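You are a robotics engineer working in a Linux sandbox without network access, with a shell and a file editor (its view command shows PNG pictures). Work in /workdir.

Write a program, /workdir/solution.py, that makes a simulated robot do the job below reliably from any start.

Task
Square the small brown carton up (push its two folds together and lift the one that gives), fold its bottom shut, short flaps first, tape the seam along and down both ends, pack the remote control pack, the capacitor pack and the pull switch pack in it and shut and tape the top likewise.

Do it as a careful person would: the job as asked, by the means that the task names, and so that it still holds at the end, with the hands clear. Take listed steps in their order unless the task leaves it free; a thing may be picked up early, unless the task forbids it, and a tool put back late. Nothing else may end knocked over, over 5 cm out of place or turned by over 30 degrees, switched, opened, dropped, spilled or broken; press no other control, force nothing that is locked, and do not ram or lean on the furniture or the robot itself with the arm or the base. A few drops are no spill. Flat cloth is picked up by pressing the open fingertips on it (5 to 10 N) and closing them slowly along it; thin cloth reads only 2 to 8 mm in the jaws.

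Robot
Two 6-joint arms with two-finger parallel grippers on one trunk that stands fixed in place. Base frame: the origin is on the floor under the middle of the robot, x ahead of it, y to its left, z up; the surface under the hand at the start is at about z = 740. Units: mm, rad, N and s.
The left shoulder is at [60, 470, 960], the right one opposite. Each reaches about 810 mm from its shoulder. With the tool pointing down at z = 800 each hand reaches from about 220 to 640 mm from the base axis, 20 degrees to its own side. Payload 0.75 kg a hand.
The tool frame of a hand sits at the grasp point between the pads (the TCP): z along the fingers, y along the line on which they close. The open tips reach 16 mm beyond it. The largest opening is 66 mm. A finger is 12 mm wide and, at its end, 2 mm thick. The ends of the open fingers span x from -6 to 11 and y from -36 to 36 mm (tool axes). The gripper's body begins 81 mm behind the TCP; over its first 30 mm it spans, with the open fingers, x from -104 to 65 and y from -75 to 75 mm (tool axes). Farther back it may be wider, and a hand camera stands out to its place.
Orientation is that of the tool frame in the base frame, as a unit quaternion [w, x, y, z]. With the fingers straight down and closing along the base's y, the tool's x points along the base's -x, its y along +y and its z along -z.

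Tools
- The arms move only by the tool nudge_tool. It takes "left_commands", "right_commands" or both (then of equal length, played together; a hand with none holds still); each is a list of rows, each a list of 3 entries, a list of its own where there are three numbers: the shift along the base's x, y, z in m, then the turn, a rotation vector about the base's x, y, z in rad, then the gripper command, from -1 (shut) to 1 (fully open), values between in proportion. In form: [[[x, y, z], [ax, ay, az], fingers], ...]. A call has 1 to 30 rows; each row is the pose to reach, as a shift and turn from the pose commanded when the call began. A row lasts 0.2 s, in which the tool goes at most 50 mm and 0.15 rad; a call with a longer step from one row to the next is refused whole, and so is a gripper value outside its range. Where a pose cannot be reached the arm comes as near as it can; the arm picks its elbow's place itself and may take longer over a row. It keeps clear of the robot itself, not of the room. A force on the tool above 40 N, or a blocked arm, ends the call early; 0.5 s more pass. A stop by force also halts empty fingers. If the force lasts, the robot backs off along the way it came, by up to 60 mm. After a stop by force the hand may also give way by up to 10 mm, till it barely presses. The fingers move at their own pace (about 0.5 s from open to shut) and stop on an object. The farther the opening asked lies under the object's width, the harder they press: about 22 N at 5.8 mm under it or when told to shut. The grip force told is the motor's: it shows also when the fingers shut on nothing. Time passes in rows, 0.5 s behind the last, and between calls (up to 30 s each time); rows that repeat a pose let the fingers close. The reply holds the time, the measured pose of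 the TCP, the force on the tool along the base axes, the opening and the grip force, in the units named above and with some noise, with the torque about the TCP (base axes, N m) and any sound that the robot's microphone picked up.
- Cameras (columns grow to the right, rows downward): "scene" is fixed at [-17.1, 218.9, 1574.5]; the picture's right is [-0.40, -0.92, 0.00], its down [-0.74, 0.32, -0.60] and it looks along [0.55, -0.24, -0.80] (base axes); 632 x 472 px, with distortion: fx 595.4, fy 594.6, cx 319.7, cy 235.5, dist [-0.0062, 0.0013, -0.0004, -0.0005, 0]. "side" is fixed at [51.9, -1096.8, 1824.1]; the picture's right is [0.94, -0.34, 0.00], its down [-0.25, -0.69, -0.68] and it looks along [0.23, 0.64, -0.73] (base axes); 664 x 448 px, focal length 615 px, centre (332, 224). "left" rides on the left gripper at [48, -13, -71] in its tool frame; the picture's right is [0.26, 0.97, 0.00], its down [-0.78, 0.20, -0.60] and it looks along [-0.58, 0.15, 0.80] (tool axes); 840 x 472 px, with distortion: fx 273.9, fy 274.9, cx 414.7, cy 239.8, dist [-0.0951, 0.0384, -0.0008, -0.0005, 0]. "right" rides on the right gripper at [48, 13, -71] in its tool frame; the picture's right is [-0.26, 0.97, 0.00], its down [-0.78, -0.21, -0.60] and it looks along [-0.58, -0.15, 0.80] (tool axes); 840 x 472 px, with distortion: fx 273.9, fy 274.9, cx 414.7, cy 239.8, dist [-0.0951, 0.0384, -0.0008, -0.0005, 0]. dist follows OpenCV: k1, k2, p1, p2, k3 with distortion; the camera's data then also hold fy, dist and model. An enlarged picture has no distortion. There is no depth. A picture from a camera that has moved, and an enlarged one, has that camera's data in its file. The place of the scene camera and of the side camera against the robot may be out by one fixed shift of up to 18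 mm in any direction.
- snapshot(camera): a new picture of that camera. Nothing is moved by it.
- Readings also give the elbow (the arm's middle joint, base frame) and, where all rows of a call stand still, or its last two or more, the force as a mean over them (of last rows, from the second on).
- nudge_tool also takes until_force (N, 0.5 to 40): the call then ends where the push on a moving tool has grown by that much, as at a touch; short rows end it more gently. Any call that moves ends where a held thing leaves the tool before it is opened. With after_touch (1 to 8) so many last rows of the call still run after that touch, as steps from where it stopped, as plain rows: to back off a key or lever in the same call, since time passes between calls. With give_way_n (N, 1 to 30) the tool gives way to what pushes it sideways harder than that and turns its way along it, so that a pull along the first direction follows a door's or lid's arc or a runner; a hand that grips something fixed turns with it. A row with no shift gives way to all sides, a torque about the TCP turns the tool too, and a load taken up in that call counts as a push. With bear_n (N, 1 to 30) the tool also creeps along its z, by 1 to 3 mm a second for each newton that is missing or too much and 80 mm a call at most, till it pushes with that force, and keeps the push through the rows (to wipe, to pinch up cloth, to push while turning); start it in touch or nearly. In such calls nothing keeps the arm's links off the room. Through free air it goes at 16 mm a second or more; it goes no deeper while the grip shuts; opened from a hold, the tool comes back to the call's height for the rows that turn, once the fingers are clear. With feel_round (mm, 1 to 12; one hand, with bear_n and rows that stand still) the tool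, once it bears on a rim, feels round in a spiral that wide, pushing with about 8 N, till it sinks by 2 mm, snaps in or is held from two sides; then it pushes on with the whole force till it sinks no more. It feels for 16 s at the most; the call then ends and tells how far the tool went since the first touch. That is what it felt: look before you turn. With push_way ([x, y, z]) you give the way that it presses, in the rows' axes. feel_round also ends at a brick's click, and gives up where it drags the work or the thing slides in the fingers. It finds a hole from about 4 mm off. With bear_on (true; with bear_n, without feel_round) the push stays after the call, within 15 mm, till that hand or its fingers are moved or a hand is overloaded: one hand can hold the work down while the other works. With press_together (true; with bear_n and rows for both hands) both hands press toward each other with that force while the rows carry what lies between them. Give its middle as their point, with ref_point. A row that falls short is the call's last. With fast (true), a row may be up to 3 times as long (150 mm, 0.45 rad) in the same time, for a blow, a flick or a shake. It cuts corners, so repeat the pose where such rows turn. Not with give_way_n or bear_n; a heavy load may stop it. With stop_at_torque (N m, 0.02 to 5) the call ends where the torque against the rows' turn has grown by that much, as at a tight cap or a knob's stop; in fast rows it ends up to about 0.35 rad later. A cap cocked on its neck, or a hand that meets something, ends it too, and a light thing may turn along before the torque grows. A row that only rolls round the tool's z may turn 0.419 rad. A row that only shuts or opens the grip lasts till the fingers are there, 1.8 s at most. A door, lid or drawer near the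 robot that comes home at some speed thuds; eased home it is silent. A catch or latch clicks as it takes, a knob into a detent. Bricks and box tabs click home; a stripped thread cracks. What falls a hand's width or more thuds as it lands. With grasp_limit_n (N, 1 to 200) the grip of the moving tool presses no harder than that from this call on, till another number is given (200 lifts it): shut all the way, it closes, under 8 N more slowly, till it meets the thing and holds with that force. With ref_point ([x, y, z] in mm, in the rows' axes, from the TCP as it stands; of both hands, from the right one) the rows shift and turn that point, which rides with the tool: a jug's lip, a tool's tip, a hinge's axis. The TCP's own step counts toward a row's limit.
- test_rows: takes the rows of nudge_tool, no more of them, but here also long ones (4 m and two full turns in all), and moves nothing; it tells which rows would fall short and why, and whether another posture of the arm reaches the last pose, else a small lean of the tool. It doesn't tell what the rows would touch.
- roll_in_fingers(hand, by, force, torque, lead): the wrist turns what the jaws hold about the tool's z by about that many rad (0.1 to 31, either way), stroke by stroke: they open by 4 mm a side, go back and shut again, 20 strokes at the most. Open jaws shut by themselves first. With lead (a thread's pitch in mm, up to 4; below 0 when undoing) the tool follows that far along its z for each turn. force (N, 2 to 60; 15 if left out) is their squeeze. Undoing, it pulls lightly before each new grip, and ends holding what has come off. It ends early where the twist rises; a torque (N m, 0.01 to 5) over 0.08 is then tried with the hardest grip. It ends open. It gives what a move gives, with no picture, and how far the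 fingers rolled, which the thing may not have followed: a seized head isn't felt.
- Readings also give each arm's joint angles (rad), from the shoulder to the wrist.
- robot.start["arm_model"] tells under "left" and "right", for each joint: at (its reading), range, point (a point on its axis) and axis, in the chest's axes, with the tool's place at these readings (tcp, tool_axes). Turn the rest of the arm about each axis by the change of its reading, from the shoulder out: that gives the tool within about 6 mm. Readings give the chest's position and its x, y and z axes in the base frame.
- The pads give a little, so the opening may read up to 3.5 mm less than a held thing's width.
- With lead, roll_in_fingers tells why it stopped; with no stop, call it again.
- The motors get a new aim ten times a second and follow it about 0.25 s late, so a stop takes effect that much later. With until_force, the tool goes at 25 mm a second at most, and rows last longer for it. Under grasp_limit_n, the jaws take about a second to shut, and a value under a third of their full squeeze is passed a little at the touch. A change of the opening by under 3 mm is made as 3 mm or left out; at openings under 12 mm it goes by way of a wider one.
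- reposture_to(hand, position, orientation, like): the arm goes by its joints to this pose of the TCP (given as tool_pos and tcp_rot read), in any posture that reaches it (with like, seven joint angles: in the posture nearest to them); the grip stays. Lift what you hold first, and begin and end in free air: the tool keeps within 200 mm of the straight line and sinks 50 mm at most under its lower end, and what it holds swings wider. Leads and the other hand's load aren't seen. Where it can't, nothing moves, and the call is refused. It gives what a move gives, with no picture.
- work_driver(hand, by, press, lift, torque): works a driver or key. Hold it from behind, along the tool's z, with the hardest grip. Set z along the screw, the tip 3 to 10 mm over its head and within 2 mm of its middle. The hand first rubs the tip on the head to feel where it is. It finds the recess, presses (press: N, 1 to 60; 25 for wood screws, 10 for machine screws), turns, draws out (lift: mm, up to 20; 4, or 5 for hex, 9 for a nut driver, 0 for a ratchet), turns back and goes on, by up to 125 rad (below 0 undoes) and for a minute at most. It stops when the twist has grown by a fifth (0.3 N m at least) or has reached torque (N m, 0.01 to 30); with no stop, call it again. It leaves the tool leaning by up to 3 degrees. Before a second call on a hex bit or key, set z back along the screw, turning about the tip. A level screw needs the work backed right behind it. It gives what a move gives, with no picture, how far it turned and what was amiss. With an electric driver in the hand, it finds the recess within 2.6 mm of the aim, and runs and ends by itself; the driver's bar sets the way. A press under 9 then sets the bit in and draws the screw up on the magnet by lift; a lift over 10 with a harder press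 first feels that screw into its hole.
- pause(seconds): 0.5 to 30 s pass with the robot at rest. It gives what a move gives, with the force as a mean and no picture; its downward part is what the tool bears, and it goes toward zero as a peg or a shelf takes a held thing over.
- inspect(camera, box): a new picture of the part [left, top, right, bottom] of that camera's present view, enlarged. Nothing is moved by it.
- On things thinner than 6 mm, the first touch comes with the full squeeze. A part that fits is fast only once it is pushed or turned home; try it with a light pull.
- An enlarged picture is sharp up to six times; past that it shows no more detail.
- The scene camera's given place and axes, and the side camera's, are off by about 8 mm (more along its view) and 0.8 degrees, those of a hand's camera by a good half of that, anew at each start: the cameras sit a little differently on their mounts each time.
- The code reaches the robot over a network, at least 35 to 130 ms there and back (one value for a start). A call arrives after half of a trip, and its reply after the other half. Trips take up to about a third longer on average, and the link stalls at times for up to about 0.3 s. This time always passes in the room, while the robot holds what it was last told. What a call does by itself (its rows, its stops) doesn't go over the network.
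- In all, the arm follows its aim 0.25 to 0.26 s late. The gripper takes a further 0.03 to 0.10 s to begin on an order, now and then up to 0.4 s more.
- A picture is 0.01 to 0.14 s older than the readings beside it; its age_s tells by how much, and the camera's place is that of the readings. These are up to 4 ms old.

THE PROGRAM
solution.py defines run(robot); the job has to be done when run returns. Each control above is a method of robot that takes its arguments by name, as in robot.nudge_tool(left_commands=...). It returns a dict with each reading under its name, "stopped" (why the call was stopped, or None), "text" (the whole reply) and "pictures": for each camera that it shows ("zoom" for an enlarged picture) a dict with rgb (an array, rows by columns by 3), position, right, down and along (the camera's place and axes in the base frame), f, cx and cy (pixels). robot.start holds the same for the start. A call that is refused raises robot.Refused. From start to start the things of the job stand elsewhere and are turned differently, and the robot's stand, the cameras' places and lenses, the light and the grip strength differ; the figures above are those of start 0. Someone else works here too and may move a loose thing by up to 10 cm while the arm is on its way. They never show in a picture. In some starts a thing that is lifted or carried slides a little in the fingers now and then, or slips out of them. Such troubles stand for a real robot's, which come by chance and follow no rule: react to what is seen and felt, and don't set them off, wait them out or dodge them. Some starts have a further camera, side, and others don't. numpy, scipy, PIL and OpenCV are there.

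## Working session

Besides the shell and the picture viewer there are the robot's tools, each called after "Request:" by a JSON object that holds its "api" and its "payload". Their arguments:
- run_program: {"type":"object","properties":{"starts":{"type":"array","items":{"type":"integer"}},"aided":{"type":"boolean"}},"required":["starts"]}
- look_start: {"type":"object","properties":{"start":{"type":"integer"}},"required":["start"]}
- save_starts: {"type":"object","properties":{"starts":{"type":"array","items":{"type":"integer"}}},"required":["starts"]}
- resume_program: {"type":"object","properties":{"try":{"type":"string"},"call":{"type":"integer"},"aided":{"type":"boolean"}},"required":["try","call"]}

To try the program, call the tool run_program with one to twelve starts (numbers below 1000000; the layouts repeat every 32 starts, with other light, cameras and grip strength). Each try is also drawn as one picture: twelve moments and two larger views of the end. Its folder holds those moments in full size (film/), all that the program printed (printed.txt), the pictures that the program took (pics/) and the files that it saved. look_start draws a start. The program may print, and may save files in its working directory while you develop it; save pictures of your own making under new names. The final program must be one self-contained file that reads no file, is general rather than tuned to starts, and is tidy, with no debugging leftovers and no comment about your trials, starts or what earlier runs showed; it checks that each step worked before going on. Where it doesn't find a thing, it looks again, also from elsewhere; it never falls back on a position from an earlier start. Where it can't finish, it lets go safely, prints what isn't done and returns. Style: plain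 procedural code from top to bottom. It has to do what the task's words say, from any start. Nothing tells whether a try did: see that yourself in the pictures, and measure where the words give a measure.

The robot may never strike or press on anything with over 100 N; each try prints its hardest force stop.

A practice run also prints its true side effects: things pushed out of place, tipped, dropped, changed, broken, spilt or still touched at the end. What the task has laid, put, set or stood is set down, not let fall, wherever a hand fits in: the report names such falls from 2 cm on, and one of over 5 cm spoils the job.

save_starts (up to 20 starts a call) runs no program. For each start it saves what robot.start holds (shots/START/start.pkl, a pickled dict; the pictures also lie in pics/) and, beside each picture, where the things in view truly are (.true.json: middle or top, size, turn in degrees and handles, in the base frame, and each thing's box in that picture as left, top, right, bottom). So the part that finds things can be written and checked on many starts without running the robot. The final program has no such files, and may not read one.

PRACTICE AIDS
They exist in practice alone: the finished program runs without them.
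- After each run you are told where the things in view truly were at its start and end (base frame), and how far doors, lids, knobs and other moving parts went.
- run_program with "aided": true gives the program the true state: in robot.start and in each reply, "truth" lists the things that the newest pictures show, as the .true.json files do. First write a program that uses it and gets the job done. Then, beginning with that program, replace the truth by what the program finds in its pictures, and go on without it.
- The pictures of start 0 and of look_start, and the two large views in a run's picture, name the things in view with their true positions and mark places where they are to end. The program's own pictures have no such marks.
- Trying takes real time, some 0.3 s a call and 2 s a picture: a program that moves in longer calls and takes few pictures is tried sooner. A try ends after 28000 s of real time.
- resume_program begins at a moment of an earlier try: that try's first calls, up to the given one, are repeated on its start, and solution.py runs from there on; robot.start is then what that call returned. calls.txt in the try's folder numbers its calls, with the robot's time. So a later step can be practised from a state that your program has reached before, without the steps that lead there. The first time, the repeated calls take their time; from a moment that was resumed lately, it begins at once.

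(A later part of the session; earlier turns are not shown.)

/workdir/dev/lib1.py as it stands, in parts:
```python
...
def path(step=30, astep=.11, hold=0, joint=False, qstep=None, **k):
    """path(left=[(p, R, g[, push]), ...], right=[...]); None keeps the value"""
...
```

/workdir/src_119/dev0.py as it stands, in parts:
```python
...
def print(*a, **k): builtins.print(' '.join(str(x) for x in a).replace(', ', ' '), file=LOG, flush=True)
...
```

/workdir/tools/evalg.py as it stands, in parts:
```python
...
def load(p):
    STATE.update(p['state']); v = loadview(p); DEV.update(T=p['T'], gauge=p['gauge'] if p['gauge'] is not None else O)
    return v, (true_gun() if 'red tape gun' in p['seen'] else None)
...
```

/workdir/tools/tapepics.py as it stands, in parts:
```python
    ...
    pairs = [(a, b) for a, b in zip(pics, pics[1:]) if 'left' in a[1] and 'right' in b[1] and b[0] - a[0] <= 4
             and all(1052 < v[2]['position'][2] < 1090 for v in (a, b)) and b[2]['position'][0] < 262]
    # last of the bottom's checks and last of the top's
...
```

View /tmp/t.png

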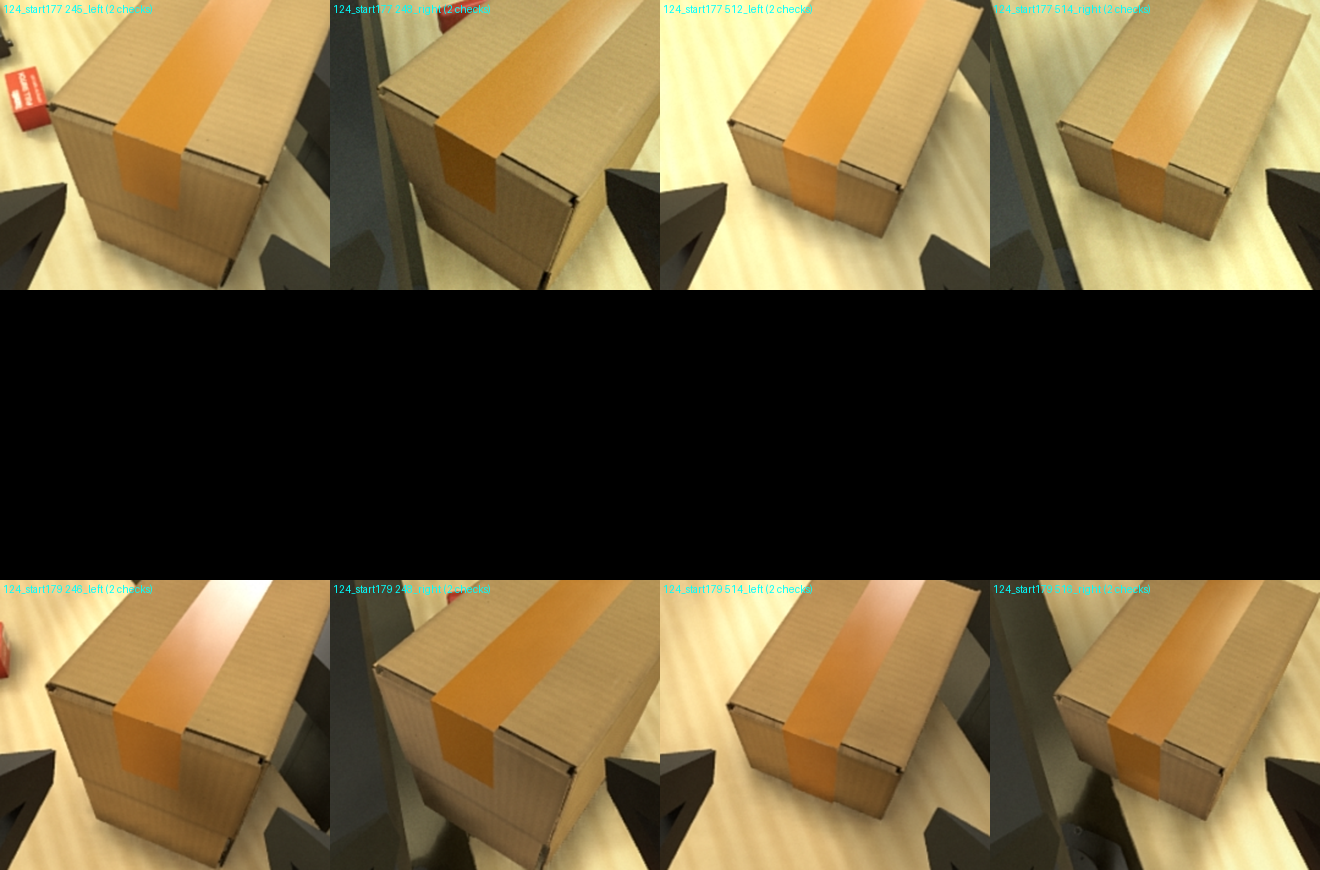

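View /tmp/t2.png

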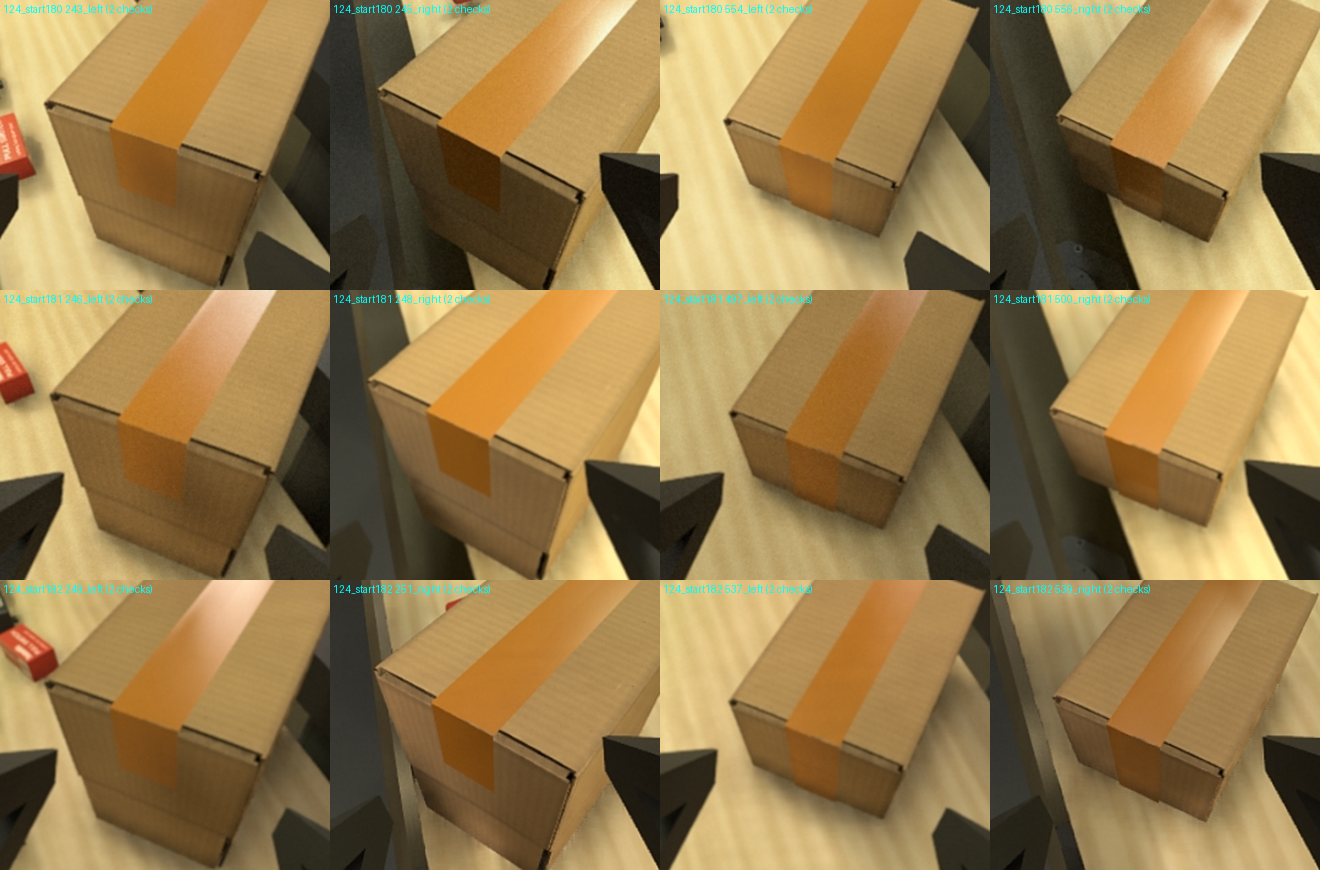

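```bash
cd /workdir; sed -i 's/1052 < v\[2\]/1040 < v[2]/; s/< 1090 for/< 1100 for/; s/\[0\] < 262/[0] < 275/' tools/tapepics.py; python tools/tapepics.py /tmp/t.png runs/124_start178; python - <<'EOF'
import json,glob,os
F=sorted(glob.glob('/workdir/runs/124_start178/pics/*.json'), key=lambda f:int(os.path.basename(f).split('_')[0]))
for f in F[-4:]: print(os.path.basename(f), json.load(open(f))['position'])
EOF
cat runs/124_start180/printed.txt
```

```text
514_left.json [331.5, 313.9, 1139.1]
516_right.json [332.0, -298.6, 1116.8]
518_left.json [489.8, 245.4, 1094.5]
520_right.json [230.1, -225.4, 1074.0]
While trying to pack the remote control pack: the fingers missed the remote control pack
```

View /tmp/t.png

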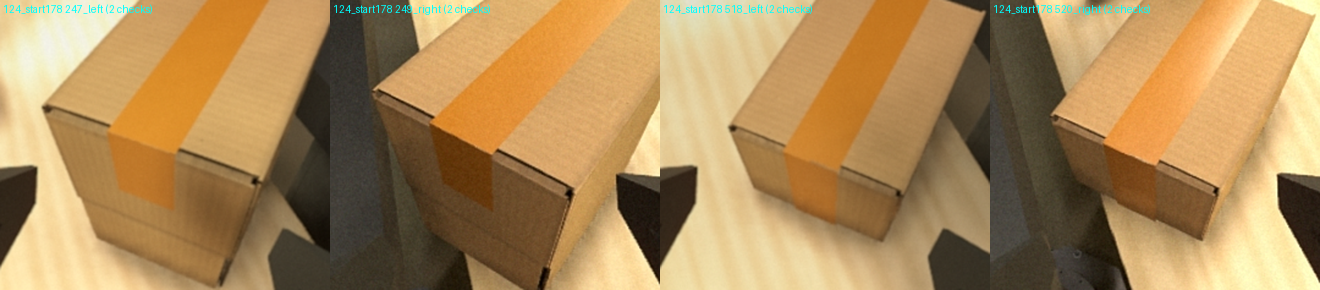

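```bash
cd /workdir; sed -n 330,604p src/p2_vision.py
```

```text
def blocks(*parts):
    """A shape from (middle, turn about z, half sizes) of each block."""
    middles, turns, halves = zip(*parts)
    return np.array(middles, float), np.array([rz(by) for by in turns]), np.array(halves, float)


def disc(x, y, radius, *heights):
    return np.array([V(x, y, z) + heading(by) * radius for z in heights for by in range(0, 360, 20)])


GUN_HANDLE = ((-88, -16.5, 0), 0, (65, 10, 15))
GUN_BULK = blocks(GUN_HANDLE, ((112, -34, 0), 0, (42, 29, 29)),
                  *[((35, 9, 0), by, (54, 23, 29)) for by in range(0, 180, 45)])
HANDLE_AND_ROLL = blocks(GUN_HANDLE, *[((35, 9, 0), by, (53.3, 14.3, 24)) for by in range(0, 180, 30)])
RED, TAPE, STEEL = 1, 2, 3
# Handle, roll, both ends of its core, the tape down to the roller, and the side plate:
# the points that span each, a point that tells which hides which, and its colour.
GUN_PARTS = [(grid((-153, -23), (-26.5, -6.5), (-15, 15)), V(-88, -16.5, 0), RED),
             (disc(35, 9, 54, -24, 24), V(35, 9, 0), TAPE),
             (disc(35, 9, 37, 26), V(35, 9, 26), RED), (disc(35, 9, 37, -24), V(35, 9, -24), RED),
             (np.vstack([grid([86], [25], (-24, 24)), disc(139.5, -47.5, 12, -24, 24)]), V(110, -15, 0), TAPE),
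             (np.c_[[(-38, 25), (68, 25), (148, -46), (141, -55), (-38, -31)], [-29] * 5], V(35, 9, -29), STEEL)]
GUN_HULL = np.vstack([points for points, _, _ in GUN_PARTS])
# How it can rest (roll, pitch): on its plate, as it should, with the plate on top, and three ways on edge.
GUN_RESTS = [(0, 0), (178, -3), (-90, 49), (-90, -20), (90, -6)]


def size_of(name, place):
    return PACKS[name][{FLAT: [0, 1, 2], ON_SIDE: [0, 2, 1], ON_END: [1, 2, 0]}[place[3]]]


def gun_frame(place):
    axes = rz(place[2]) @ ry(place[4]) @ turn(X, place[3])
    return V(*place[:2], TABLE - (GUN_HULL @ axes[2]).min()), axes


def thing_at(name, place, whole=False):
    """The shape on the table of a pack at (x, y, yaw, how it rests) or the gun at (x, y, yaw, roll, pitch)."""
    if name == GUN:
        middle, axes = gun_frame(place)
        return moved(GUN_BULK if whole else HANDLE_AND_ROLL, axes, O, middle)
    half = size_of(name, place) / 2
    return blocks((V(*place[:2], TABLE + half[2]), place[2], half))


def coloured_spots(views, name, middle, span):
    """The spots within `span` (x, y) of a point at which most views show a pack's colour, the strongest first."""
    axes = [np.arange(-half, half + 1, 4) for half in span]
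    points = middle + grid(*axes, [0])
    tones = np.array([sample(feature(view, COLOURS[name]), project(view, points)) for view in views])
    count = np.isfinite(tones).sum(0)
    tones = np.sort(tones - np.median(np.r_[0, tones[np.isfinite(tones)]]), 0)[(count - 1) // 2, range(len(points))]
    tones = np.where(count >= min(2, len(views)), tones, 0).reshape(len(axes[0]), -1)
    tones = cv2.GaussianBlur(tones, (0, 0), 3.5, borderType=cv2.BORDER_CONSTANT)
    peaks = np.flatnonzero((tones > PACK_TONE) & (tones == cv2.dilate(tones, np.ones((15, 15), np.uint8))))
    return points[peaks[np.argsort(-tones.ravel()[peaks])]]


def standing_out(views, name, place):
    """By how much more of its colour most views show on a pack at that place than round it."""
    middle, axes, half = (part[0] for part in thing_at(name, place))
    inside = grid(*[(-.8, -.3, .3, .8)] * 3) * half
    around = np.array([heading(by) * (half + 25) - Z * half for by in range(0, 360, 10)])
    steps = []
    for view in views:
        on, off = (sample(feature(view, COLOURS[name]), project(view, middle + at @ axes.T)) for at in (inside, around))
        if np.isfinite(on).mean() > .6 and np.isfinite(off).any():
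            steps.append(np.nanpercentile(on, 85) - np.nanmedian(off))
    return sorted(steps)[(len(steps) - 1) // 2] if steps else 0


def fit_outline(name, views, place, searches, reaches, length, loose=0):
    """The place of a thing after searches (span, swing, step) round it, and the share of its outline that is met."""
    def rim(view, shape):
        pieces = outline(view, shape, length)
        return tuple(part[pieces[2]] for part in pieces)

    def model(x, view=None):
        return thing_at(name, (*x, *place[3:]))
    x = V(*place[:3])
    for span, swing_by, step in searches:
        x += search(views, model(x), V(*x[:2], TABLE), COLOURS[name], span, swing_by, step)
    x, met, _ = refine(views, model, x, V(5, 5, 5), COLOURS[name], reaches, rim, loose)
    return V(*x, *place[3:]), met


def fit_gun(views, guess, span, swing_by):
    """Where the gun lies on its plate, sought that far round a guess; None if the views do not show it so."""
    searches = (span, swing_by, 10), (min(span, 42), 14, 7), (12, 8, 4)
    place, met = fit_outline(GUN, views, (*guess[:3], 0, 0), searches, (5, 3), 22)
    return place if met > .42 else None


def gun_tones(view):
    """How much, from -1 to 1, each pixel speaks for each of the gun's colours; those of known things do not."""
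    def beyond(colour, level, gain):
        image = feature(view, colour)
        return np.nan_to_num(np.tanh(gain * (image - np.nanmedian(image[::16, ::16]) - level)))
    red = beyond(V(1, -1.5, .5), .38, 8)
    tones = np.array([0 * red, red, .55 * np.minimum(beyond(V(1, -1, 0), .13, 15), -red), .35 * beyond(Z - X, .08, 8)])
    packs = [(thing_at(name, place), RED) for name, place in STATE['things'].items() if name == RED_PACK]
    for shape, colour in [(STATE['carton']['shape'], TAPE), *packs]:
        for middle, axes, half in zip(*shape):
            paint(tones[colour], view, middle + CORNERS * (half + 6) @ axes.T, 0)
    return tones


def fit_fallen_gun(views, guess, span):
    """The gun's place, however it rests or leans, that far round a guess; None if the views do not show it."""
    def merit(place):
        middle, axes = gun_frame(place)
        total = 0
        for view, tone in zip(views, tones):
            painted = np.zeros(tone.shape[1:], np.uint8)
            for points, _, colour in sorted(GUN_PARTS, key=lambda p: -norm(middle + axes @ p[1] - view['position'])):
                paint(painted, view, middle + points @ axes.T, colour)
            at = np.flatnonzero(painted > 0)
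            total += tone.reshape(4, -1)[painted.ravel()[at], at].sum()
        return total / len(views) / 3000

    def climbed(place, steps, trials):
        free = len(steps)
        options = dict(initial_simplex=place[:free] + np.vstack([np.zeros(free), np.diag(steps)]), maxfev=trials)
        best = minimize(lambda x: -merit((*x, *place[free:])), place[:free], method='Nelder-Mead', options=options)
        return -best.fun, V(*best.x, *place[free:])

    def shown(marks, place, shifts):
        middle, axes = gun_frame(place)
        points, images = middle + marks[0] @ axes.T + shifts[:, None], marks[1]
        return np.nan_to_num([sample(image, project(view, points)) for view, image in zip(views, images)]).mean((0, 2))
    tones, shifts, fits = [gun_tones(view) for view in views], grid(*[np.arange(-span, span + 1, 10)] * 2, [0]), []
    handle = grid(range(-145, -40, 20), [-16.5], [0]), [tone[RED] for tone in tones]
    head = np.c_[(5, 35, 65, 35, 120), (9, 42, 9, -20, -30), [0] * 5], [tone[RED:].max(0) for tone in tones]
    for rest in GUN_RESTS:
        places = [(*guess[:2], yaw, *rest) for yaw in range(0, 360, 9)]
        scores = np.array([shown(handle, place, shifts) + shown(head, place, shifts) for place in places])
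        for _ in range(2):
            turned, at = np.unravel_index(scores.argmax(), scores.shape)
            fits.append(climbed(V(*guess[:2] + shifts[at, :2], 9 * turned, *rest), (20, 20, 10), 50))
            scores[np.arange(turned - 9, turned + 10) % 40] = -np.inf
    fits = sorted(fits, key=lambda fit: -fit[0])[:3]
    fits = [climbed(place, (6, 6, 3), 40) for _, place in fits]
    leaning = [climbed(climbed(place, (15, 15, 8, 15, 15), 120)[1], (6, 6, 3, 6, 6), 80) for _, place in fits]
    fits += [(.88 * value, place) for value, place in leaning if -35 < place[4] < 65]
    best, place = max(fits, key=lambda fit: fit[0])
    return place if best > .35 and shown(handle, place, O[None])[0] > .2 else None


def fit_pack(name, views, guess, span, rests=PACK_RESTS):
    """Where a pack lies, sought at a guess and at the spots of its colour that far round it; None if not shown."""
    def merit(fit):
        place, met = fit
        doubt = .15 * (place[3] != guess[3]) + norm(place[:2] - guess[:2]) / (span + 70) / 10 + (place[0] > FARTHEST)
        return met * min(standing_out(views, name, place) / .15, 1) - doubt
    spots = coloured_spots(views, name, V(*guess[:2], TABLE + PACKS[name][2] - 8), (span + 70, span + 70))
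    searches = (PACKS[name][0] / 2, 90, 6), (14, 14, 4), (4, 6, 2)
    starts = [((*spot[:2], guess[2], rest), searches) for spot in spots[spots[:, 0] < FARTHEST][:3] for rest in rests]
    starts += [(guess, searches[1:]), (guess, ())]
    reaches = (9, 5, 3) if len(views) == 1 else (5, 3)
    best = max((fit_outline(name, views, *start, reaches, 14, .4) for start in starts), key=merit)
    return best[0] if merit(best) > .3 else None


def shows_pack(view, carton, name):
    """Whether the pack's colour shows inside the open carton, which stands across before the robot."""
    return len(coloured_spots([view], name, carton['middle'] - Z * 12, (64, 100))) > 0


def taped_points(views, carton, points):
    """At which of these points of the shut carton's middle line a view shows the tape."""
    across = points[:, None] + V(-6, 6, -54, 54)[:, None] * carton['across']
    tones = np.array([sample(feature(view, BROWN), project(view, across)) for view in views])
    return np.any(tones[..., :2].min(2) - np.fmin(tones[..., 2], tones[..., 3]) > .25, 0)


def table_edge(views):
    """The x at which the table begins, before the robot; its edge may run a little aslant."""
    lines, ys = grid(np.arange(120, 330, 3), np.linspace(-.12, .12, 13)), np.linspace(-300, 300, 13)
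    points = (lines[:, :1] + lines[:, 1:] * ys)[..., None] * X + ys[:, None] * Y + TABLE * Z
    light = np.array([[sample(feature(view, LIGHT), project(view, points + X * d)) for view in views] for d in (-3, 3)])
    x, slant = lines[np.nansum(np.tanh(light[1] - light[0]), (0, 2)).argmax()]
    return x + 150 * abs(slant)


# ---------------------------------------------------------------- calibration
# The cameras sit loosely and the joints read falsely by some degrees. The open fingers show where a
# hand camera sits; the flat carton, seen from several sides, shows the joints' offsets.

OFFSET_SPREAD = np.radians([.8, .4, .5, 2, 1, 2])


def finger_outline(view, shape):
    """The straight outer, inner and end edges of the open fingers, as pieces in tool axes."""
    outer, inner = np.linspace(3, 35, 6)[:, None], np.linspace(4, 50, 7)[:, None]
    edges = ((V(8, 36.2, 16) + outer * V(.204, .42, -1), -X), (V(-1.6, 33, 16) + inner * V(-.36, .098, -1), Y),
             (np.array([(6.5, 33, 16.2), (0, 33, 16.2)]), Y - Z))
    local = np.array([np.array([a, b, (a + b) / 2 + inward]) * (1, sign, 1)
                      for sign in (-1, 1) for points, inward in edges for a, b in zip(points, points[1:])])
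    return np.zeros(len(local), int), local, np.ones(len(local), bool)


def shaken(shape, x, view):
    """A shape as it shows when the camera is off by a shift x[:3] and a turn x[3:6]."""
    return moved(shape, rotvec(np.radians(x[3:6])), view['position'], view['position'] + x[:3])


def fit_mount(h, views):
    """Finds where a hand's camera sits, from the dark fingers before the brightest of its pictures."""
    position, axes = ARM[h]['told_mount']
    rgb = np.max([view['rgb'] for view in views], 0).clip(70)
    view = dict(views[0], rgb=rgb, position=position, axes=axes, hidden=False, features={})
    hand = O[None], np.eye(3)[None], None
    start, end, inside = finger_outline(view, hand)[1].transpose(1, 0, 2)
    shifts, middle = grid(*[np.arange(-15, 15.1, 1.5)] * 3), (start + end) / 2
    inner, outer = (sample(feature(view, LIGHT, 2), project(view, middle + (inside - middle) * d + shifts[:, None]))
                    for d in (1.5, -1.5))
    prior = np.r_[shifts[np.nansum(np.tanh((outer - inner) / .5), 1).argmax()], O]
    x, met, _ = refine([view], lambda x, view: shaken(hand, x, view), prior, V(5, 5, 5, .2, .2, .2), -LIGHT,
                       (6, 3, 1.5), finger_outline)
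    if met < .6:
        raise RuntimeError('the %s camera does not show its fingers' % h)
    middles, turned, _ = shaken(hand, x, view)
    ARM[h]['mount'] = (position - middles[0]) @ turned[0], turned[0].T @ axes


def flat_carton(x):
    return carton_at(*x[:3], 2)['shape']


def sight_flat_carton(view, guess, rough):
    """The flat carton's edges in a view whose camera may be well off (rough) or a little; None if unclear."""
    if rough:
        guess = guess + search([view], flat_carton(guess), V(*guess[:2], TABLE), BROWN, 64, 12)
    shape = flat_carton(guess)
    spread, reaches = (V(15, 15, 10, 2.5, 2.5, 2.5), (12, 8, 4, 2)) if rough else (V(2, 2, 2, .3, .3, .3), (3, 2))
    _, met, edges = refine([view], lambda x, view: shaken(shape, x, view), np.zeros(6), spread, BROWN, reaches)
    view['features'].clear()
    return edges[0] if met > .5 and len(edges[0]['pixel']) > 18 else None


def fit_offsets(sightings, guess):
    """Sets both arms' joint offsets so that all sightings agree; gives the carton's place."""
    def model(x, view):
        h = view['name']
        position, axes = camera_pose(h, view['read'], x[3:].reshape(2, 6)[HANDS.index(h)], ARM[h]['mount'])
        return moved(flat, view['axes'] @ axes.T @ rz(x[2]), (position - V(*x[:2], 0)) @ rz(x[2]), view['position'])
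    flat = flat_carton(O)
    x = prior = np.r_[guess, np.zeros(12)]
    for tolerance in (30, 3):
        x = solve(sightings, model, x, prior, np.r_[50, 50, 10, OFFSET_SPREAD, OFFSET_SPREAD], tolerance)
    for h, offset in zip(HANDS, x[3:].reshape(2, 6)):
        set_aim(h, ARM[h]['aim'] + offset - ARM[h]['offset'], offset=offset)
        ARM[h]['p'], ARM[h]['R'] = tool(h, ARM[h]['read'] + offset)
    return x[:3]


def place_views(views):
    for view in views:
        h = view['name']
        view['position'], view['axes'] = camera_pose(h, view['read'], ARM[h]['offset'], ARM[h]['mount'])


def calibrate_from(views, guess):
    """Calibrates on these views of the flat carton; gives its place, or None if they do not agree."""
    for h in HANDS:
        fit_mount(h, [view for view in views if view['name'] == h])
    for rough in (True, True, False, False):
        place_views(views)
        sightings = [edges for view in views if (edges := sight_flat_carton(view, guess, rough))]
        if min(sum(edges['view']['name'] == h for edges in sightings) for h in HANDS) < (3 if rough else 5):
            return None
        guess = fit_offsets(sightings, guess)
    place_views(views)
    return guess
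```

```bash
cd /workdir; cat src/p3_steps.py; python -m pyflakes solution.py 2>&1 | head
```

```text
# ---------------------------------------------------------------- looking

# Where a camera goes to see the flat carton: x, y toward its own side, z, its picture's up, wrist flipped.
CALIBRATION_POSES = [(362, 227, 1062, 158, False), (238, 22, 1117, 177, False), (279, -38, 1111, 12, False),
                     (490, 187, 1107, -39, False), (350, 210, 960, 100, False), (426, 190, 1023, 71, True),
                     (297, 50, 1057, 8, True), (330, 300, 1110, 90, False)]
BENCH = V(380, 20, TABLE)


def aim_camera(h, eye, target, up, above=18):
    """The tool pose that puts the hand's camera at `eye` with the target above its axis, clear of the fingers."""
    position, axes = ARM[h]['mount']
    R = frame(target - eye, -up) @ turn(X, -above) @ axes.T
    return eye - R @ position, R


def look_from(h, eye, target, up, flipped=False):
    """A list of the view from there; it is empty if the arm does not get there."""
    try:
        swing(h, *drawn_in(h, *aim_camera(h, eye, target, up)), grip=1, flipped=flipped)
    except STATE['troubles']:
        return []
    return [snapshot(h)]


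def park(h):
    swing(h, *aim_camera(h, V(330, SIDE[h] * 360, 1110), BENCH, Z), grip=1)


def survey():
    """Calibrates on the flat carton and finds it, the gun, the packs and the table's edge; False if it can't."""
    for h in HANDS:
        park(h)
    views = []
    for h in HANDS:
        for x, y, z, up, flipped in CALIBRATION_POSES:
            views += look_from(h, V(x, SIDE[h] * y, z), BENCH, heading(-SIDE[h] * up), flipped)
        park(h)
    place = V(*BENCH[:2], 90)
    place = calibrate_from(views, place + search(views[:2] + views[-2:], flat_carton(place), BENCH, BROWN, 200, 45, 14))
    if place is None:
        return False
    STATE.update(carton=carton_at(*place, 2), guesses=[], edge=table_edge(views[::3]), things={})
    left, right = ([view for view in views if view['name'] == h] for h in HANDS)
    for x, y in ((470, -130), (440, -300)):
        right += look_from('right', V(x, y, 1105), V(610, y, TABLE), -X)
    park('right')
    for name in (GUN, *PACKS):
        guess, span = (V(400, 350, 0), 200) if name == GUN else (V(550, -150, 90, FLAT), 280)
        place = fit_gun(left, guess, span, 60) if name == GUN else fit_pack(name, right, guess, span, [FLAT])
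        STATE['things'][name] = find_thing(name, guess, span) if place is None else place
    return True


def find_thing(name, guess, span, hands=HANDS):
    """Looks for a pack or the gun on the table, from one place after another, with the nearer hand first."""
    target, views, place = V(*guess[:2], TABLE + 20), [], None
    height = 1200 if name == GUN and span > 150 else 1100
    for h in hands if name == GUN else hands[::-1]:
        for back, aside, up in ((110, 40, -X), (60, 120, Z), (170, 100, -X), (-60, 120, Z)):
            eye = V(np.clip(target[0] - back, 290, 520), SIDE[h] * max(SIDE[h] * target[1] + aside, 120), height)
            views = views[-1 - (name == GUN):] + look_from(h, eye, target, up)
            if len(views) > 1:
                seen = views, V(*guess), span
                place = fit_fallen_gun(*seen) if name == GUN else fit_pack(name, *seen)
            if place is not None:
                break
        if place is None or h == 'right' or name != GUN:
            park(h)
        if place is not None:
            STATE['things'][name] = place
            return place
    raise RuntimeError('the %s is not to be seen' % name)


def expect(*cartons):
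    """Notes states that the carton may be in after what is about to be done, the likeliest first."""
    STATE['guesses'] = [*cartons, *STATE['guesses'], STATE['carton']][:4]


def see_carton(hands=HANDS):
    """The carton's state; it is looked at anew if it has been touched since the last look."""
    if not STATE['guesses']:
        return STATE['carton']
    views, fits, likeliest = [], [], STATE['guesses'][0]
    target = likeliest['middle']
    for *eye, enough in ((330, 300, 1120, .6), (430, 270, 1130, .6), (290, 380, 1060, .55), (360, 200, 1150, .48)):
        views = views[-2:] + [view for h in hands for view in look_from(h, V(1, SIDE[h], 1) * eye, target, Z)]
        if len(views) > 1:
            guesses = STATE['guesses']
            if len(fits) > 1:
                knocked_by = search(views, likeliest['shape'], target, BROWN, 240, 75, 12)
                guesses = guesses + [altered(likeliest, slice(3), likeliest['fit'][:3] + knocked_by)]
            fits.append(fit_carton(views, guesses))
            carton, met = max(fits, key=lambda fit: fit[1])
            if met > enough:
                STATE.update(carton=carton, guesses=[])
                return carton
    raise RuntimeError('the carton is not to be made out')


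# ---------------------------------------------------------------- choosing places

def hand_points(p, R, grip=1, push=None):
    opening = 33 * (grip + 1)
    body = [middle + grid(*[np.linspace(-1, 1, 6)] * 3) * half for middle, half in HAND_PARTS]
    return p + np.vstack(finger_points(1, opening) + finger_points(-1, opening) + body) @ R.T


def clearance(points, shapes):
    middles, axes, halves = (np.concatenate(part) for part in zip(*shapes))
    outside = np.abs(np.einsum('pnj,njk->pnk', points[:, None] - middles, axes)) - halves
    return (norm(outside.clip(0), axis=2) + outside.max(2).clip(None, 0)).min(initial=100)


def obstacles(but=None):
    return [thing_at(name, place, True) for name, place in STATE['things'].items() if name != but]


def turning_points():
    """Points of the carton and of the hands on it, as it is turned over at the base's origin."""
    holds = (0, 0, 0, 20), (0, 90, 30, 25), (-45, 45, 30, 25), (-90, 0, 30, 25)
    hands = [hand_points(*pose) for hold in holds for pose in clamp(carton_at(0, 0, 90), *hold, gap=20)]
    return np.vstack(hands + [grid(np.linspace(-127, 132, 14), np.linspace(-118, 118, 13), [TABLE + 5])])


def opening_points():
    """Points of the flat carton and of the hands on it, and those of standing it up, which follows."""
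    hands = [hand_points(*pose) for pose in fold_tips(carton_at(0, OPENING_SHIFT, 90, 2), 2, 0, 0)]
    flat = grid(np.linspace(-127, 131, 14), np.linspace(-185, 185, 19) + OPENING_SHIFT, [TABLE + 5])
    return np.vstack(hands + [flat, turning_points() + X * OPENING_DRIFT])


def roomiest(points, places=None, liked=V(350, 0, 0)):
    """The place (x, y) from which these points keep clear of all things, and that is near the one liked."""
    def merit(place):
        return -sum(max(0, 16 - clearance(points + place, [other])) ** 2 for other in others) - norm(place - liked)
    points, others = points[points[:, 2] < TABLE + 80], obstacles()
    if places is None:
        places = grid(np.arange(max(305, STATE['edge'] + 75), 386, 5), np.arange(-130, 41, 5), [0])
    return max(places, key=merit)[:2]


def taping_place(carton):
    """Where the carton, its seam slanting from the left arm to the right, leaves room to take the gun.

    Once it stands on its taped bottom it is so low that the gun's nose must also keep off the robot's stand.
    """
    def merit(place):
        shape = carton_at(*place, 90, (45, 90, 45, 90), *carton['kind'])['shape']
        return min(clearance(hand, [shape]), 18) + place[1] / 4
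    hand = np.vstack([hand_points(*gun_grasp(STATE['things'][GUN], up)) for up in (0, 40, 80)])
    x, y, yaw = (354, 0, 42) if carton['kind'][1] else (333, 20, 41)
    return max((V(max(x - d / 3, STATE['edge'] + 95), y - d, yaw - d / 8) for d in range(0, 36, 5)), key=merit)


def is_at(carton, place, within=15, turned=6):
    return norm(carton['fit'][:2] - place[:2]) < within and abs(carton['yaw'] - place[2]) < turned


def approach(poses, flipped=False):
    """Brings both hands, one after the other, to their poses in free air."""
    for h, (p, R, grip, *_) in zip(HANDS, poses):
        try:
            swing(h, *drawn_in(h, p, R), grip, flipped)
        except STATE['robot'].Refused:
            swing(h, *drawn_in(h, p + V(0, SIDE[h] * 70, 70), R), grip, flipped)
            go(h, drawn_in(h, p, R))


def withdraw(up, outward=0):
    both([(*drawn_in(h, ARM[h]['aim_p'] + V(0, SIDE[h] * outward, up), ARM[h]['aim_R']), None, O) for h in HANDS])


# ---------------------------------------------------------------- squaring up

FRONT_CORNER = V(-1.6, 0, 16.2)    # of the shut fingers' end, when the tool leans
HEEL = V(8, 0, 16.2)               # its other corner, the lowest
OPENING_SHIFT = 80                 # how far to the right the carton's middle goes as it is opened
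OPENING_DRIFT = 16                 # and how far from the robot


def slide_flat(carton, place):
    """Slides the flat carton to (x, y, yaw) under two fingertips."""
    def tips(x, up, push):
        out = [heading(x[2]) * SIDE[h] for h in HANDS]
        return [(V(*x[:2], TABLE + 10 + up) + d * 120 - lean(-d, 10) @ TIP, lean(-d, 10), -1, push) for d in out]
    start = carton['fit'][:3]
    pull = np.r_[place[:2] - start[:2], 0] / max(norm(place[:2] - start[:2]) / 3.5, 5)
    approach(tips(start, 80, O))
    both(tips(start, 12, O), step=20)
    settle(*HANDS)
    expect(carton_at(*place, 2))
    both(tips(start, 0, O), tips(start, 0, -Z * 9), step=5, dwell=1)
    both(*[tips(start + (place - start) * u, 0, pull - Z * 9) for u in np.linspace(0, 1, 6)], step=10, dwell=1)
    both(tips(place, 0, -Z * 5), tips(place, 5, O), tips(place, 60, O), step=12)


def fold_tips(carton, square, tipped, squeeze, lift=0):
    """Fingertips at the carton's two folds, once it is opened to `square` and tipped up about its right foot."""
    def travel(angle):
        return WIDE * (1 - cosd(angle) - np.interp(angle, (32, 85), (.152, 0))) * (angle > 32)
    u, wall = -carton['along'], square - tipped
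    foot = V(*carton['fit'][:2], TABLE) + u * (LONG - WIDE * cosd(carton['square'])) / 2
    foot = foot + u * (travel(wall) - travel(carton['square']))
    low_fold = foot + LONG * (Z * sind(tipped) - u * cosd(tipped))
    high_fold = foot + WIDE * (u * cosd(wall) + Z * sind(wall))
    diagonal, skin = unit(high_fold - low_fold), u * BOARD * sind(wall)
    by = np.interp(square, (50, 85, 135), (24, 51, 56))
    left = low_fold - skin + Z * (lift + 9.6 * sind(by) + np.interp(square, (20, 45), (-2, 3)))
    left_push = squeeze * diagonal * (1, 1, tipped > 0) - Z * np.interp(square, (6, 32), (7, 0)) * (lift == 0)
    right = high_fold + skin + Z * (lift - np.clip(square / 3, 4, min(12 + tipped / 5, 14)))
    RL, RR = lean(u, by), lean(-u, np.interp(square, (10, 60, 85, 110, 140), (11, 4, 4, 12, 30)))
    return [(left - RL @ FRONT_CORNER, RL, -1, left_push), (right - RR @ FRONT_CORNER, RR, -1, -squeeze * diagonal)]


def feel_table(poses):
    """Sets both fingertips slowly on the table under these poses; gives the heights to aim at for a bare touch."""
    def at(heights):
        return [(V(*p[:2], TABLE + height - (R @ HEEL)[2]), R, -1, O) for (p, R, *_), height in zip(poses, heights)]

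    def heels():
        return V(*[(ARM[h]['p'] + ARM[h]['R'] @ HEEL)[2] - TABLE for h in HANDS])
    both(at((6, 6)), step=3)
    above_aim = heels() - 6
    both(at(-2 - above_aim), step=1, dwell=1)
    return heels() - above_aim


def open_carton(carton, attempt):
    """Pushes the folds together, lifts the one that gives and bends the walls past square, so that they stay."""
    def tips(square, squeeze, tipped=0, lift=0, left=0, right=0):
        gaps = np.outer((left, -right), carton['along']) + np.outer(amiss, Z)
        return [(p + gap, *rest) for (p, *rest), gap in zip(fold_tips(carton, square, tipped, squeeze, lift), gaps)]

    def fold_gap(key):
        return norm(np.subtract(*[ARM[h][key + 'p'] + ARM[h][key + 'R'] @ FRONT_CORNER for h in HANDS]))
    start, amiss = carton['square'], np.zeros(2)
    approach(tips(start, 0, lift=70, left=10, right=12))
    both(tips(start, 0, lift=12, left=7, right=10), step=20)
    settle(*HANDS)
    opened = carton['fit'][:2] - carton['along'][:2] * OPENING_SHIFT
    expect(carton_at(*opened, carton['yaw'], 84), carton_at(*opened, carton['yaw'], 50), altered(carton, 3, 18))
    if start < 12:
        amiss = feel_table(tips(start, 0, left=7, right=10))
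    both((tips(start, 0, left=7)[0], tips(start, 0, lift=3, right=10)[1]), step=1.5, dwell=1)
    carton = carton_at(*(carton['middle'] + carton['along'] * 7)[:2], carton['yaw'], start)
    squeezes = (2, 6, 12, 20, 32, 45, 58, 72, 85), np.array((23, 23, 22, 18, 14, 11, 9, 8, 7))
    first = np.interp(start, *squeezes) * (1 + .06 * attempt)
    go('right', tips(start, 0, right=8)[1], tips(start, 4, right=-2)[1], step=2)
    both(*[tips(start, first * share) for share in (.3, .6, .85, 1)], step=4, dwell=1)
    for angles in ((6, 12, 20, 32), (45, 58), (72, 85)):
        way = [tips(a, min(first, np.interp(a, *squeezes) + 3 * attempt * (a < 25))) for a in angles if a > start]
        if way:
            both(*way, step=7, dwell=1)
            if start < 30 and angles[0] < 60 and abs(fold_gap('') - fold_gap('aim_')) > 16:
                raise RuntimeError('the fold did not give')
    both(*[tips(85 + tipped, 6, tipped) for tipped in (0, 10, 20, 30, 40)], step=12)
    try:
        both(tips(136, 6, 51), step=8)
    except RuntimeError:
        print('The walls bend no farther.')
    wait(10)
    both(*[tips(95 + .8 * tipped, tipped / 10, tipped) for tipped in (50, 40, 30, 20, 10, 0)], step=12)
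    both(tips(95, 0, lift=20, left=40, right=45), tips(95, 0, lift=120, left=60, right=70), step=20)


# ---------------------------------------------------------------- turning and moving the carton

def clamp(carton, tipped, roll, out, up, squeeze=0, gap=0, lift=0):
    """Both hands on the short walls, with the carton's near end tipped up by that much from lying.

    The fingertips are `out` and `up` from the walls' middles, as the carton lies.
    """
    away, along, upward = (rz(carton['yaw'] - 90) @ ry(tipped)).T
    height = 78 * cosd(tipped) + (127 if tipped > 0 else -54) * sind(tipped) + lift
    back = rz(carton['yaw'] - 90) @ ry(roll) @ Z
    poses = []
    for h in HANDS:
        inward = -SIDE[h] * along
        R = turn(np.cross(Z, inward), 6) @ frame(inward, np.cross(back, inward))
        tip = V(*carton['fit'][:2], TABLE + height) - inward * (113.3 + gap) + away * out + upward * up
        poses.append((tip - R @ TIP, R, .2, inward * squeeze))
    return poses


def quarter_turn(carton, start, end, roll, out, up, result):
    """Rolls the carton by its short walls a quarter round, to the result's x; aside too if things lie near."""
    def hands(tipped, *more):
        x = np.interp(abs(tipped - start), (0, 15), (carton['fit'][0], result['fit'][0]))
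        return clamp(altered(carton, 0, x), tipped, roll + tipped - start, out, up, *more)
    here = V(*carton['fit'][:2], 0)
    _, y = roomiest(turning_points(), here + grid([0], np.arange(-30, 31, 5), [0]), here)
    approach(hands(start, 0, 30, 120), flipped=True)
    both(hands(start, 0, 20), spin=.14)
    settle(*HANDS)
    expect(altered(result, 1, y))
    both(hands(start), hands(start, 8), step=6, dwell=1)
    carton = altered(carton, 1, y)
    both(hands(start, 8, 0, 12), step=6)
    both(*[hands(tipped, 8, 0, 12) for tipped in np.linspace(start, end, 9)], step=15, spin=.1)
    both(hands(end, 8), hands(end), hands(end, 0, 20, 5), step=6)
    both(hands(end, 0, 50, 130))


def shove(carton, place):
    """Moves the standing carton to (x, y, yaw) between the open fingers, at two of its corners."""
    def cage(x, up, gap):
        t, poses = heading(x[2]), []
        for h in HANDS:
            out = SIDE[h] * unit(t + np.cross(Z, t))
            corner = V(*x[:2], carton['middle'][2] + 19 + up) + SIDE[h] * (t * 113.3 + np.cross(Z, t) * 78.3)
            poses.append((corner - out * (27 - gap) - lean(-out, 20) @ TIP, lean(-out, 20), 1, O))
        return poses
    start = carton['fit'][:3]
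    end = place + V(0, 0, np.clip(place[2] - start[2], -5, 5))
    approach(cage(start, 85, 15))
    settle(*HANDS)
    expect(altered(carton, slice(3), place))
    both(cage(start, 0, 15), *[cage(start + (end - start) * u, 0, 0) for u in np.linspace(0, 1, 7)], step=12, dwell=1)
    both(cage(place, 0, 15), cage(place, 85, 15), step=20)


def drag(carton, place):
    """Moves the standing carton to (x, y, yaw) by its two short flaps."""
    def pinch(x, up, grip):
        t, poses = heading(x[2]), []
        for h in HANDS:
            out, angle = SIDE[h] * t, carton['flaps'][2 + SIDE[h]]
            by, aside = (32, 20) if h == 'left' else (10, 0)
            R = turn(t, -by) @ frame(out * sind(angle - 3) - Z * cosd(angle - 3), t)
            hinge = V(*x[:2], carton['middle'][2] + 47.5) + out * 111.7 + np.cross(Z, t) * aside
            poses.append((hinge + 42 * (Z * cosd(angle) - out * sind(angle)) + Z * up, R, grip))
        return poses
    start = carton['fit'][:3]
    approach(pinch(start, 100, .3))
    both(pinch(start, 55, .3))
    settle(*HANDS)
    expect(altered(carton, slice(3), place))
    both(pinch(start, 0, .3), step=15)
    both(pinch(start, 0, -1), dwell=1, grasp_limit_n=200)
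    both(*[pinch(start + (place - start) * u, 1, -1) for u in np.linspace(0, 1, 7)], step=10, spin=.06, dwell=1)
    both(pinch(place, 1, .3), dwell=1)
    both(pinch(place, 55, .3))
    withdraw(55)


# ---------------------------------------------------------------- flaps

def flap_point(carton, h, long, angle, radius, off):
    """A point `off` outside a flap on that hand's side, `radius` from its hinge, and the flap's outward normal."""
    out = SIDE[h] * carton['across' if long else 'along']
    hinge = carton['middle'] + (out * 76.6 + Z * 50.5 if long else out * 110 + Z * 47.5)
    normal = Z * sind(angle) + out * cosd(angle)
    return hinge + radius * (Z * cosd(angle) - out * sind(angle)) + off * normal, normal


def fold_short_flaps(carton, attempt):
    """Folds both short flaps well past shut and holds them, so that they spring back no farther than shut."""
    def tips(angle, radius, off, push):
        poses = []
        for h in HANDS:
            point, normal = flap_point(carton, h, False, max(angle, carton['flaps'][2 + SIDE[h]] - 4), radius, 3 + off)
            R = lean(-SIDE[h] * carton['along'], 15, -90)
            point, R = point - R[:, 0] * 12, turn(np.cross(R[:, 0], Z), -7) @ R
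            poses.append((point - R @ TIP, R, -1, -push * normal))
        return poses

    def radius(angle):
        return np.interp(max(angle, carton['fit'][SHORT_FLAPS].max()), (10, 30, 60, 100), (58, 55, 48, 42))
    before = tips(-20, radius(0), 22, 0)
    approach([(p + Z * 70, *rest) for p, *rest in before])
    both(before)
    settle(*HANDS)
    expect(altered(carton, SHORT_FLAPS, 84))
    both(*[tips(a, radius(a), 0, push) for a, push in ((0, 0), (5, 2), (10, 4), (20, 4), (30, 4), (45, 4))], step=3.5)
    both(*[tips(a, radius(a), 0, 4) for a in (60, 80, 100, 120, 135, 146)], step=7)
    wait(14 + 5 * attempt)
    both(*[tips(a, 42, 0, 0) for a in np.linspace(146, 60, 5)], tips(60, 45, 30, 0), step=15)
    withdraw(85)


def spread_long_flaps(carton):
    """Bends both long flaps out and down, so that a hand gets into the carton."""
    def tips(angle, radius=52, off=0, push=0):
        poses = []
        for h in HANDS:
            point, normal = flap_point(carton, h, True, min(angle, carton['flaps'][1 + SIDE[h]]), radius, -4 - off)
            R = lean(-SIDE[h] * carton['along'], 35)
            poses.append((point - R @ TIP, R, -1, push * normal))
        return poses
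    before = tips(20, off=14)
    approach([(p + Z * 75, *rest) for p, *rest in before])
    settle(*HANDS)
    expect(altered(carton, LONG_FLAPS, -77))
    both(before, step=15)
    both(*[tips(-a, push=min(7, a / 8)) for a in range(0, 121, 15)], step=8)
    wait(6)
    both(*[tips(-a, off=off) for a, off in ((100, 0), (80, 5), (60, 10), (40, 20))], step=15)
    withdraw(70, 40)


def holding_pose(carton, up=0, press=0, back=0, opening=66, roll=0):
    """The right hand with a fingertip on each long flap, near the far end."""
    d = rz(52) @ carton['along']
    R = turn(d, roll) @ lean(d, 40, 180)
    tip = carton['middle'] + carton['along'] * 80 - carton['across'] * 21 + Z * (55.5 + up)
    return tip - R @ V(0, opening / 2, 16), R, opening / 33 - 1, -Z * press - carton['along'] * back


def fold_long_flaps(carton):
    """Folds both long flaps shut; the right hand takes both over and stays, holding them down."""
    def tips(angle, off=0, push=0):
        poses = []
        for h in HANDS:
            now = max(angle, carton['flaps'][1 + SIDE[h]])
            more, face = np.interp(now, (-45, 0), (14, 0)), max(now, -35)
            point, normal = flap_point(carton, h, True, face, 55, off + 4 - SIDE[h])
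            point += flap_point(carton, h, True, now, 76, 3)[0] - flap_point(carton, h, True, face, 76, 3)[0]
            R = (lean(rz(-135) @ carton['along'], 42 + more) if h == 'left' else
                 lean(rz(52) @ carton['along'], 40 + more, 180))
            poses.append((point + carton['along'] * 80 - R @ TIP, R, -1, -push * normal))
        return poses
    start = carton['fit'][LONG_FLAPS].min()
    before = tips(start, 25)
    approach([(p + Z * 70, *rest) for p, *rest in before])
    both(before)
    settle(*HANDS)
    expect(altered(carton, slice(4, 8), 90), altered(carton, LONG_FLAPS, 45))
    schedule = zip((-65, -50, -35, -20, 0, 5, 15, 30, 45, 60, 75, 90), (3, 4, 4, 5, 5, 6, 9, 9, 8, 8, 9, 11))
    both(tips(start), *[tips(a, 0, push) for a, push in schedule if a > start], step=5.5)
    go('right', *[holding_pose(carton, 2, 9, 0, opening, 12) for opening in np.linspace(0, 66, 12)])
    go('right', holding_pose(carton, 0, 20), spin=.05, dwell=1)
    away = ARM['left']['aim_p'] + carton['across'] * 60 + carton['along'] * 30 + Z * 110
    go('left', tips(90, 10)[0], (away,), step=20)
python3.13: No module named pyflakes
```

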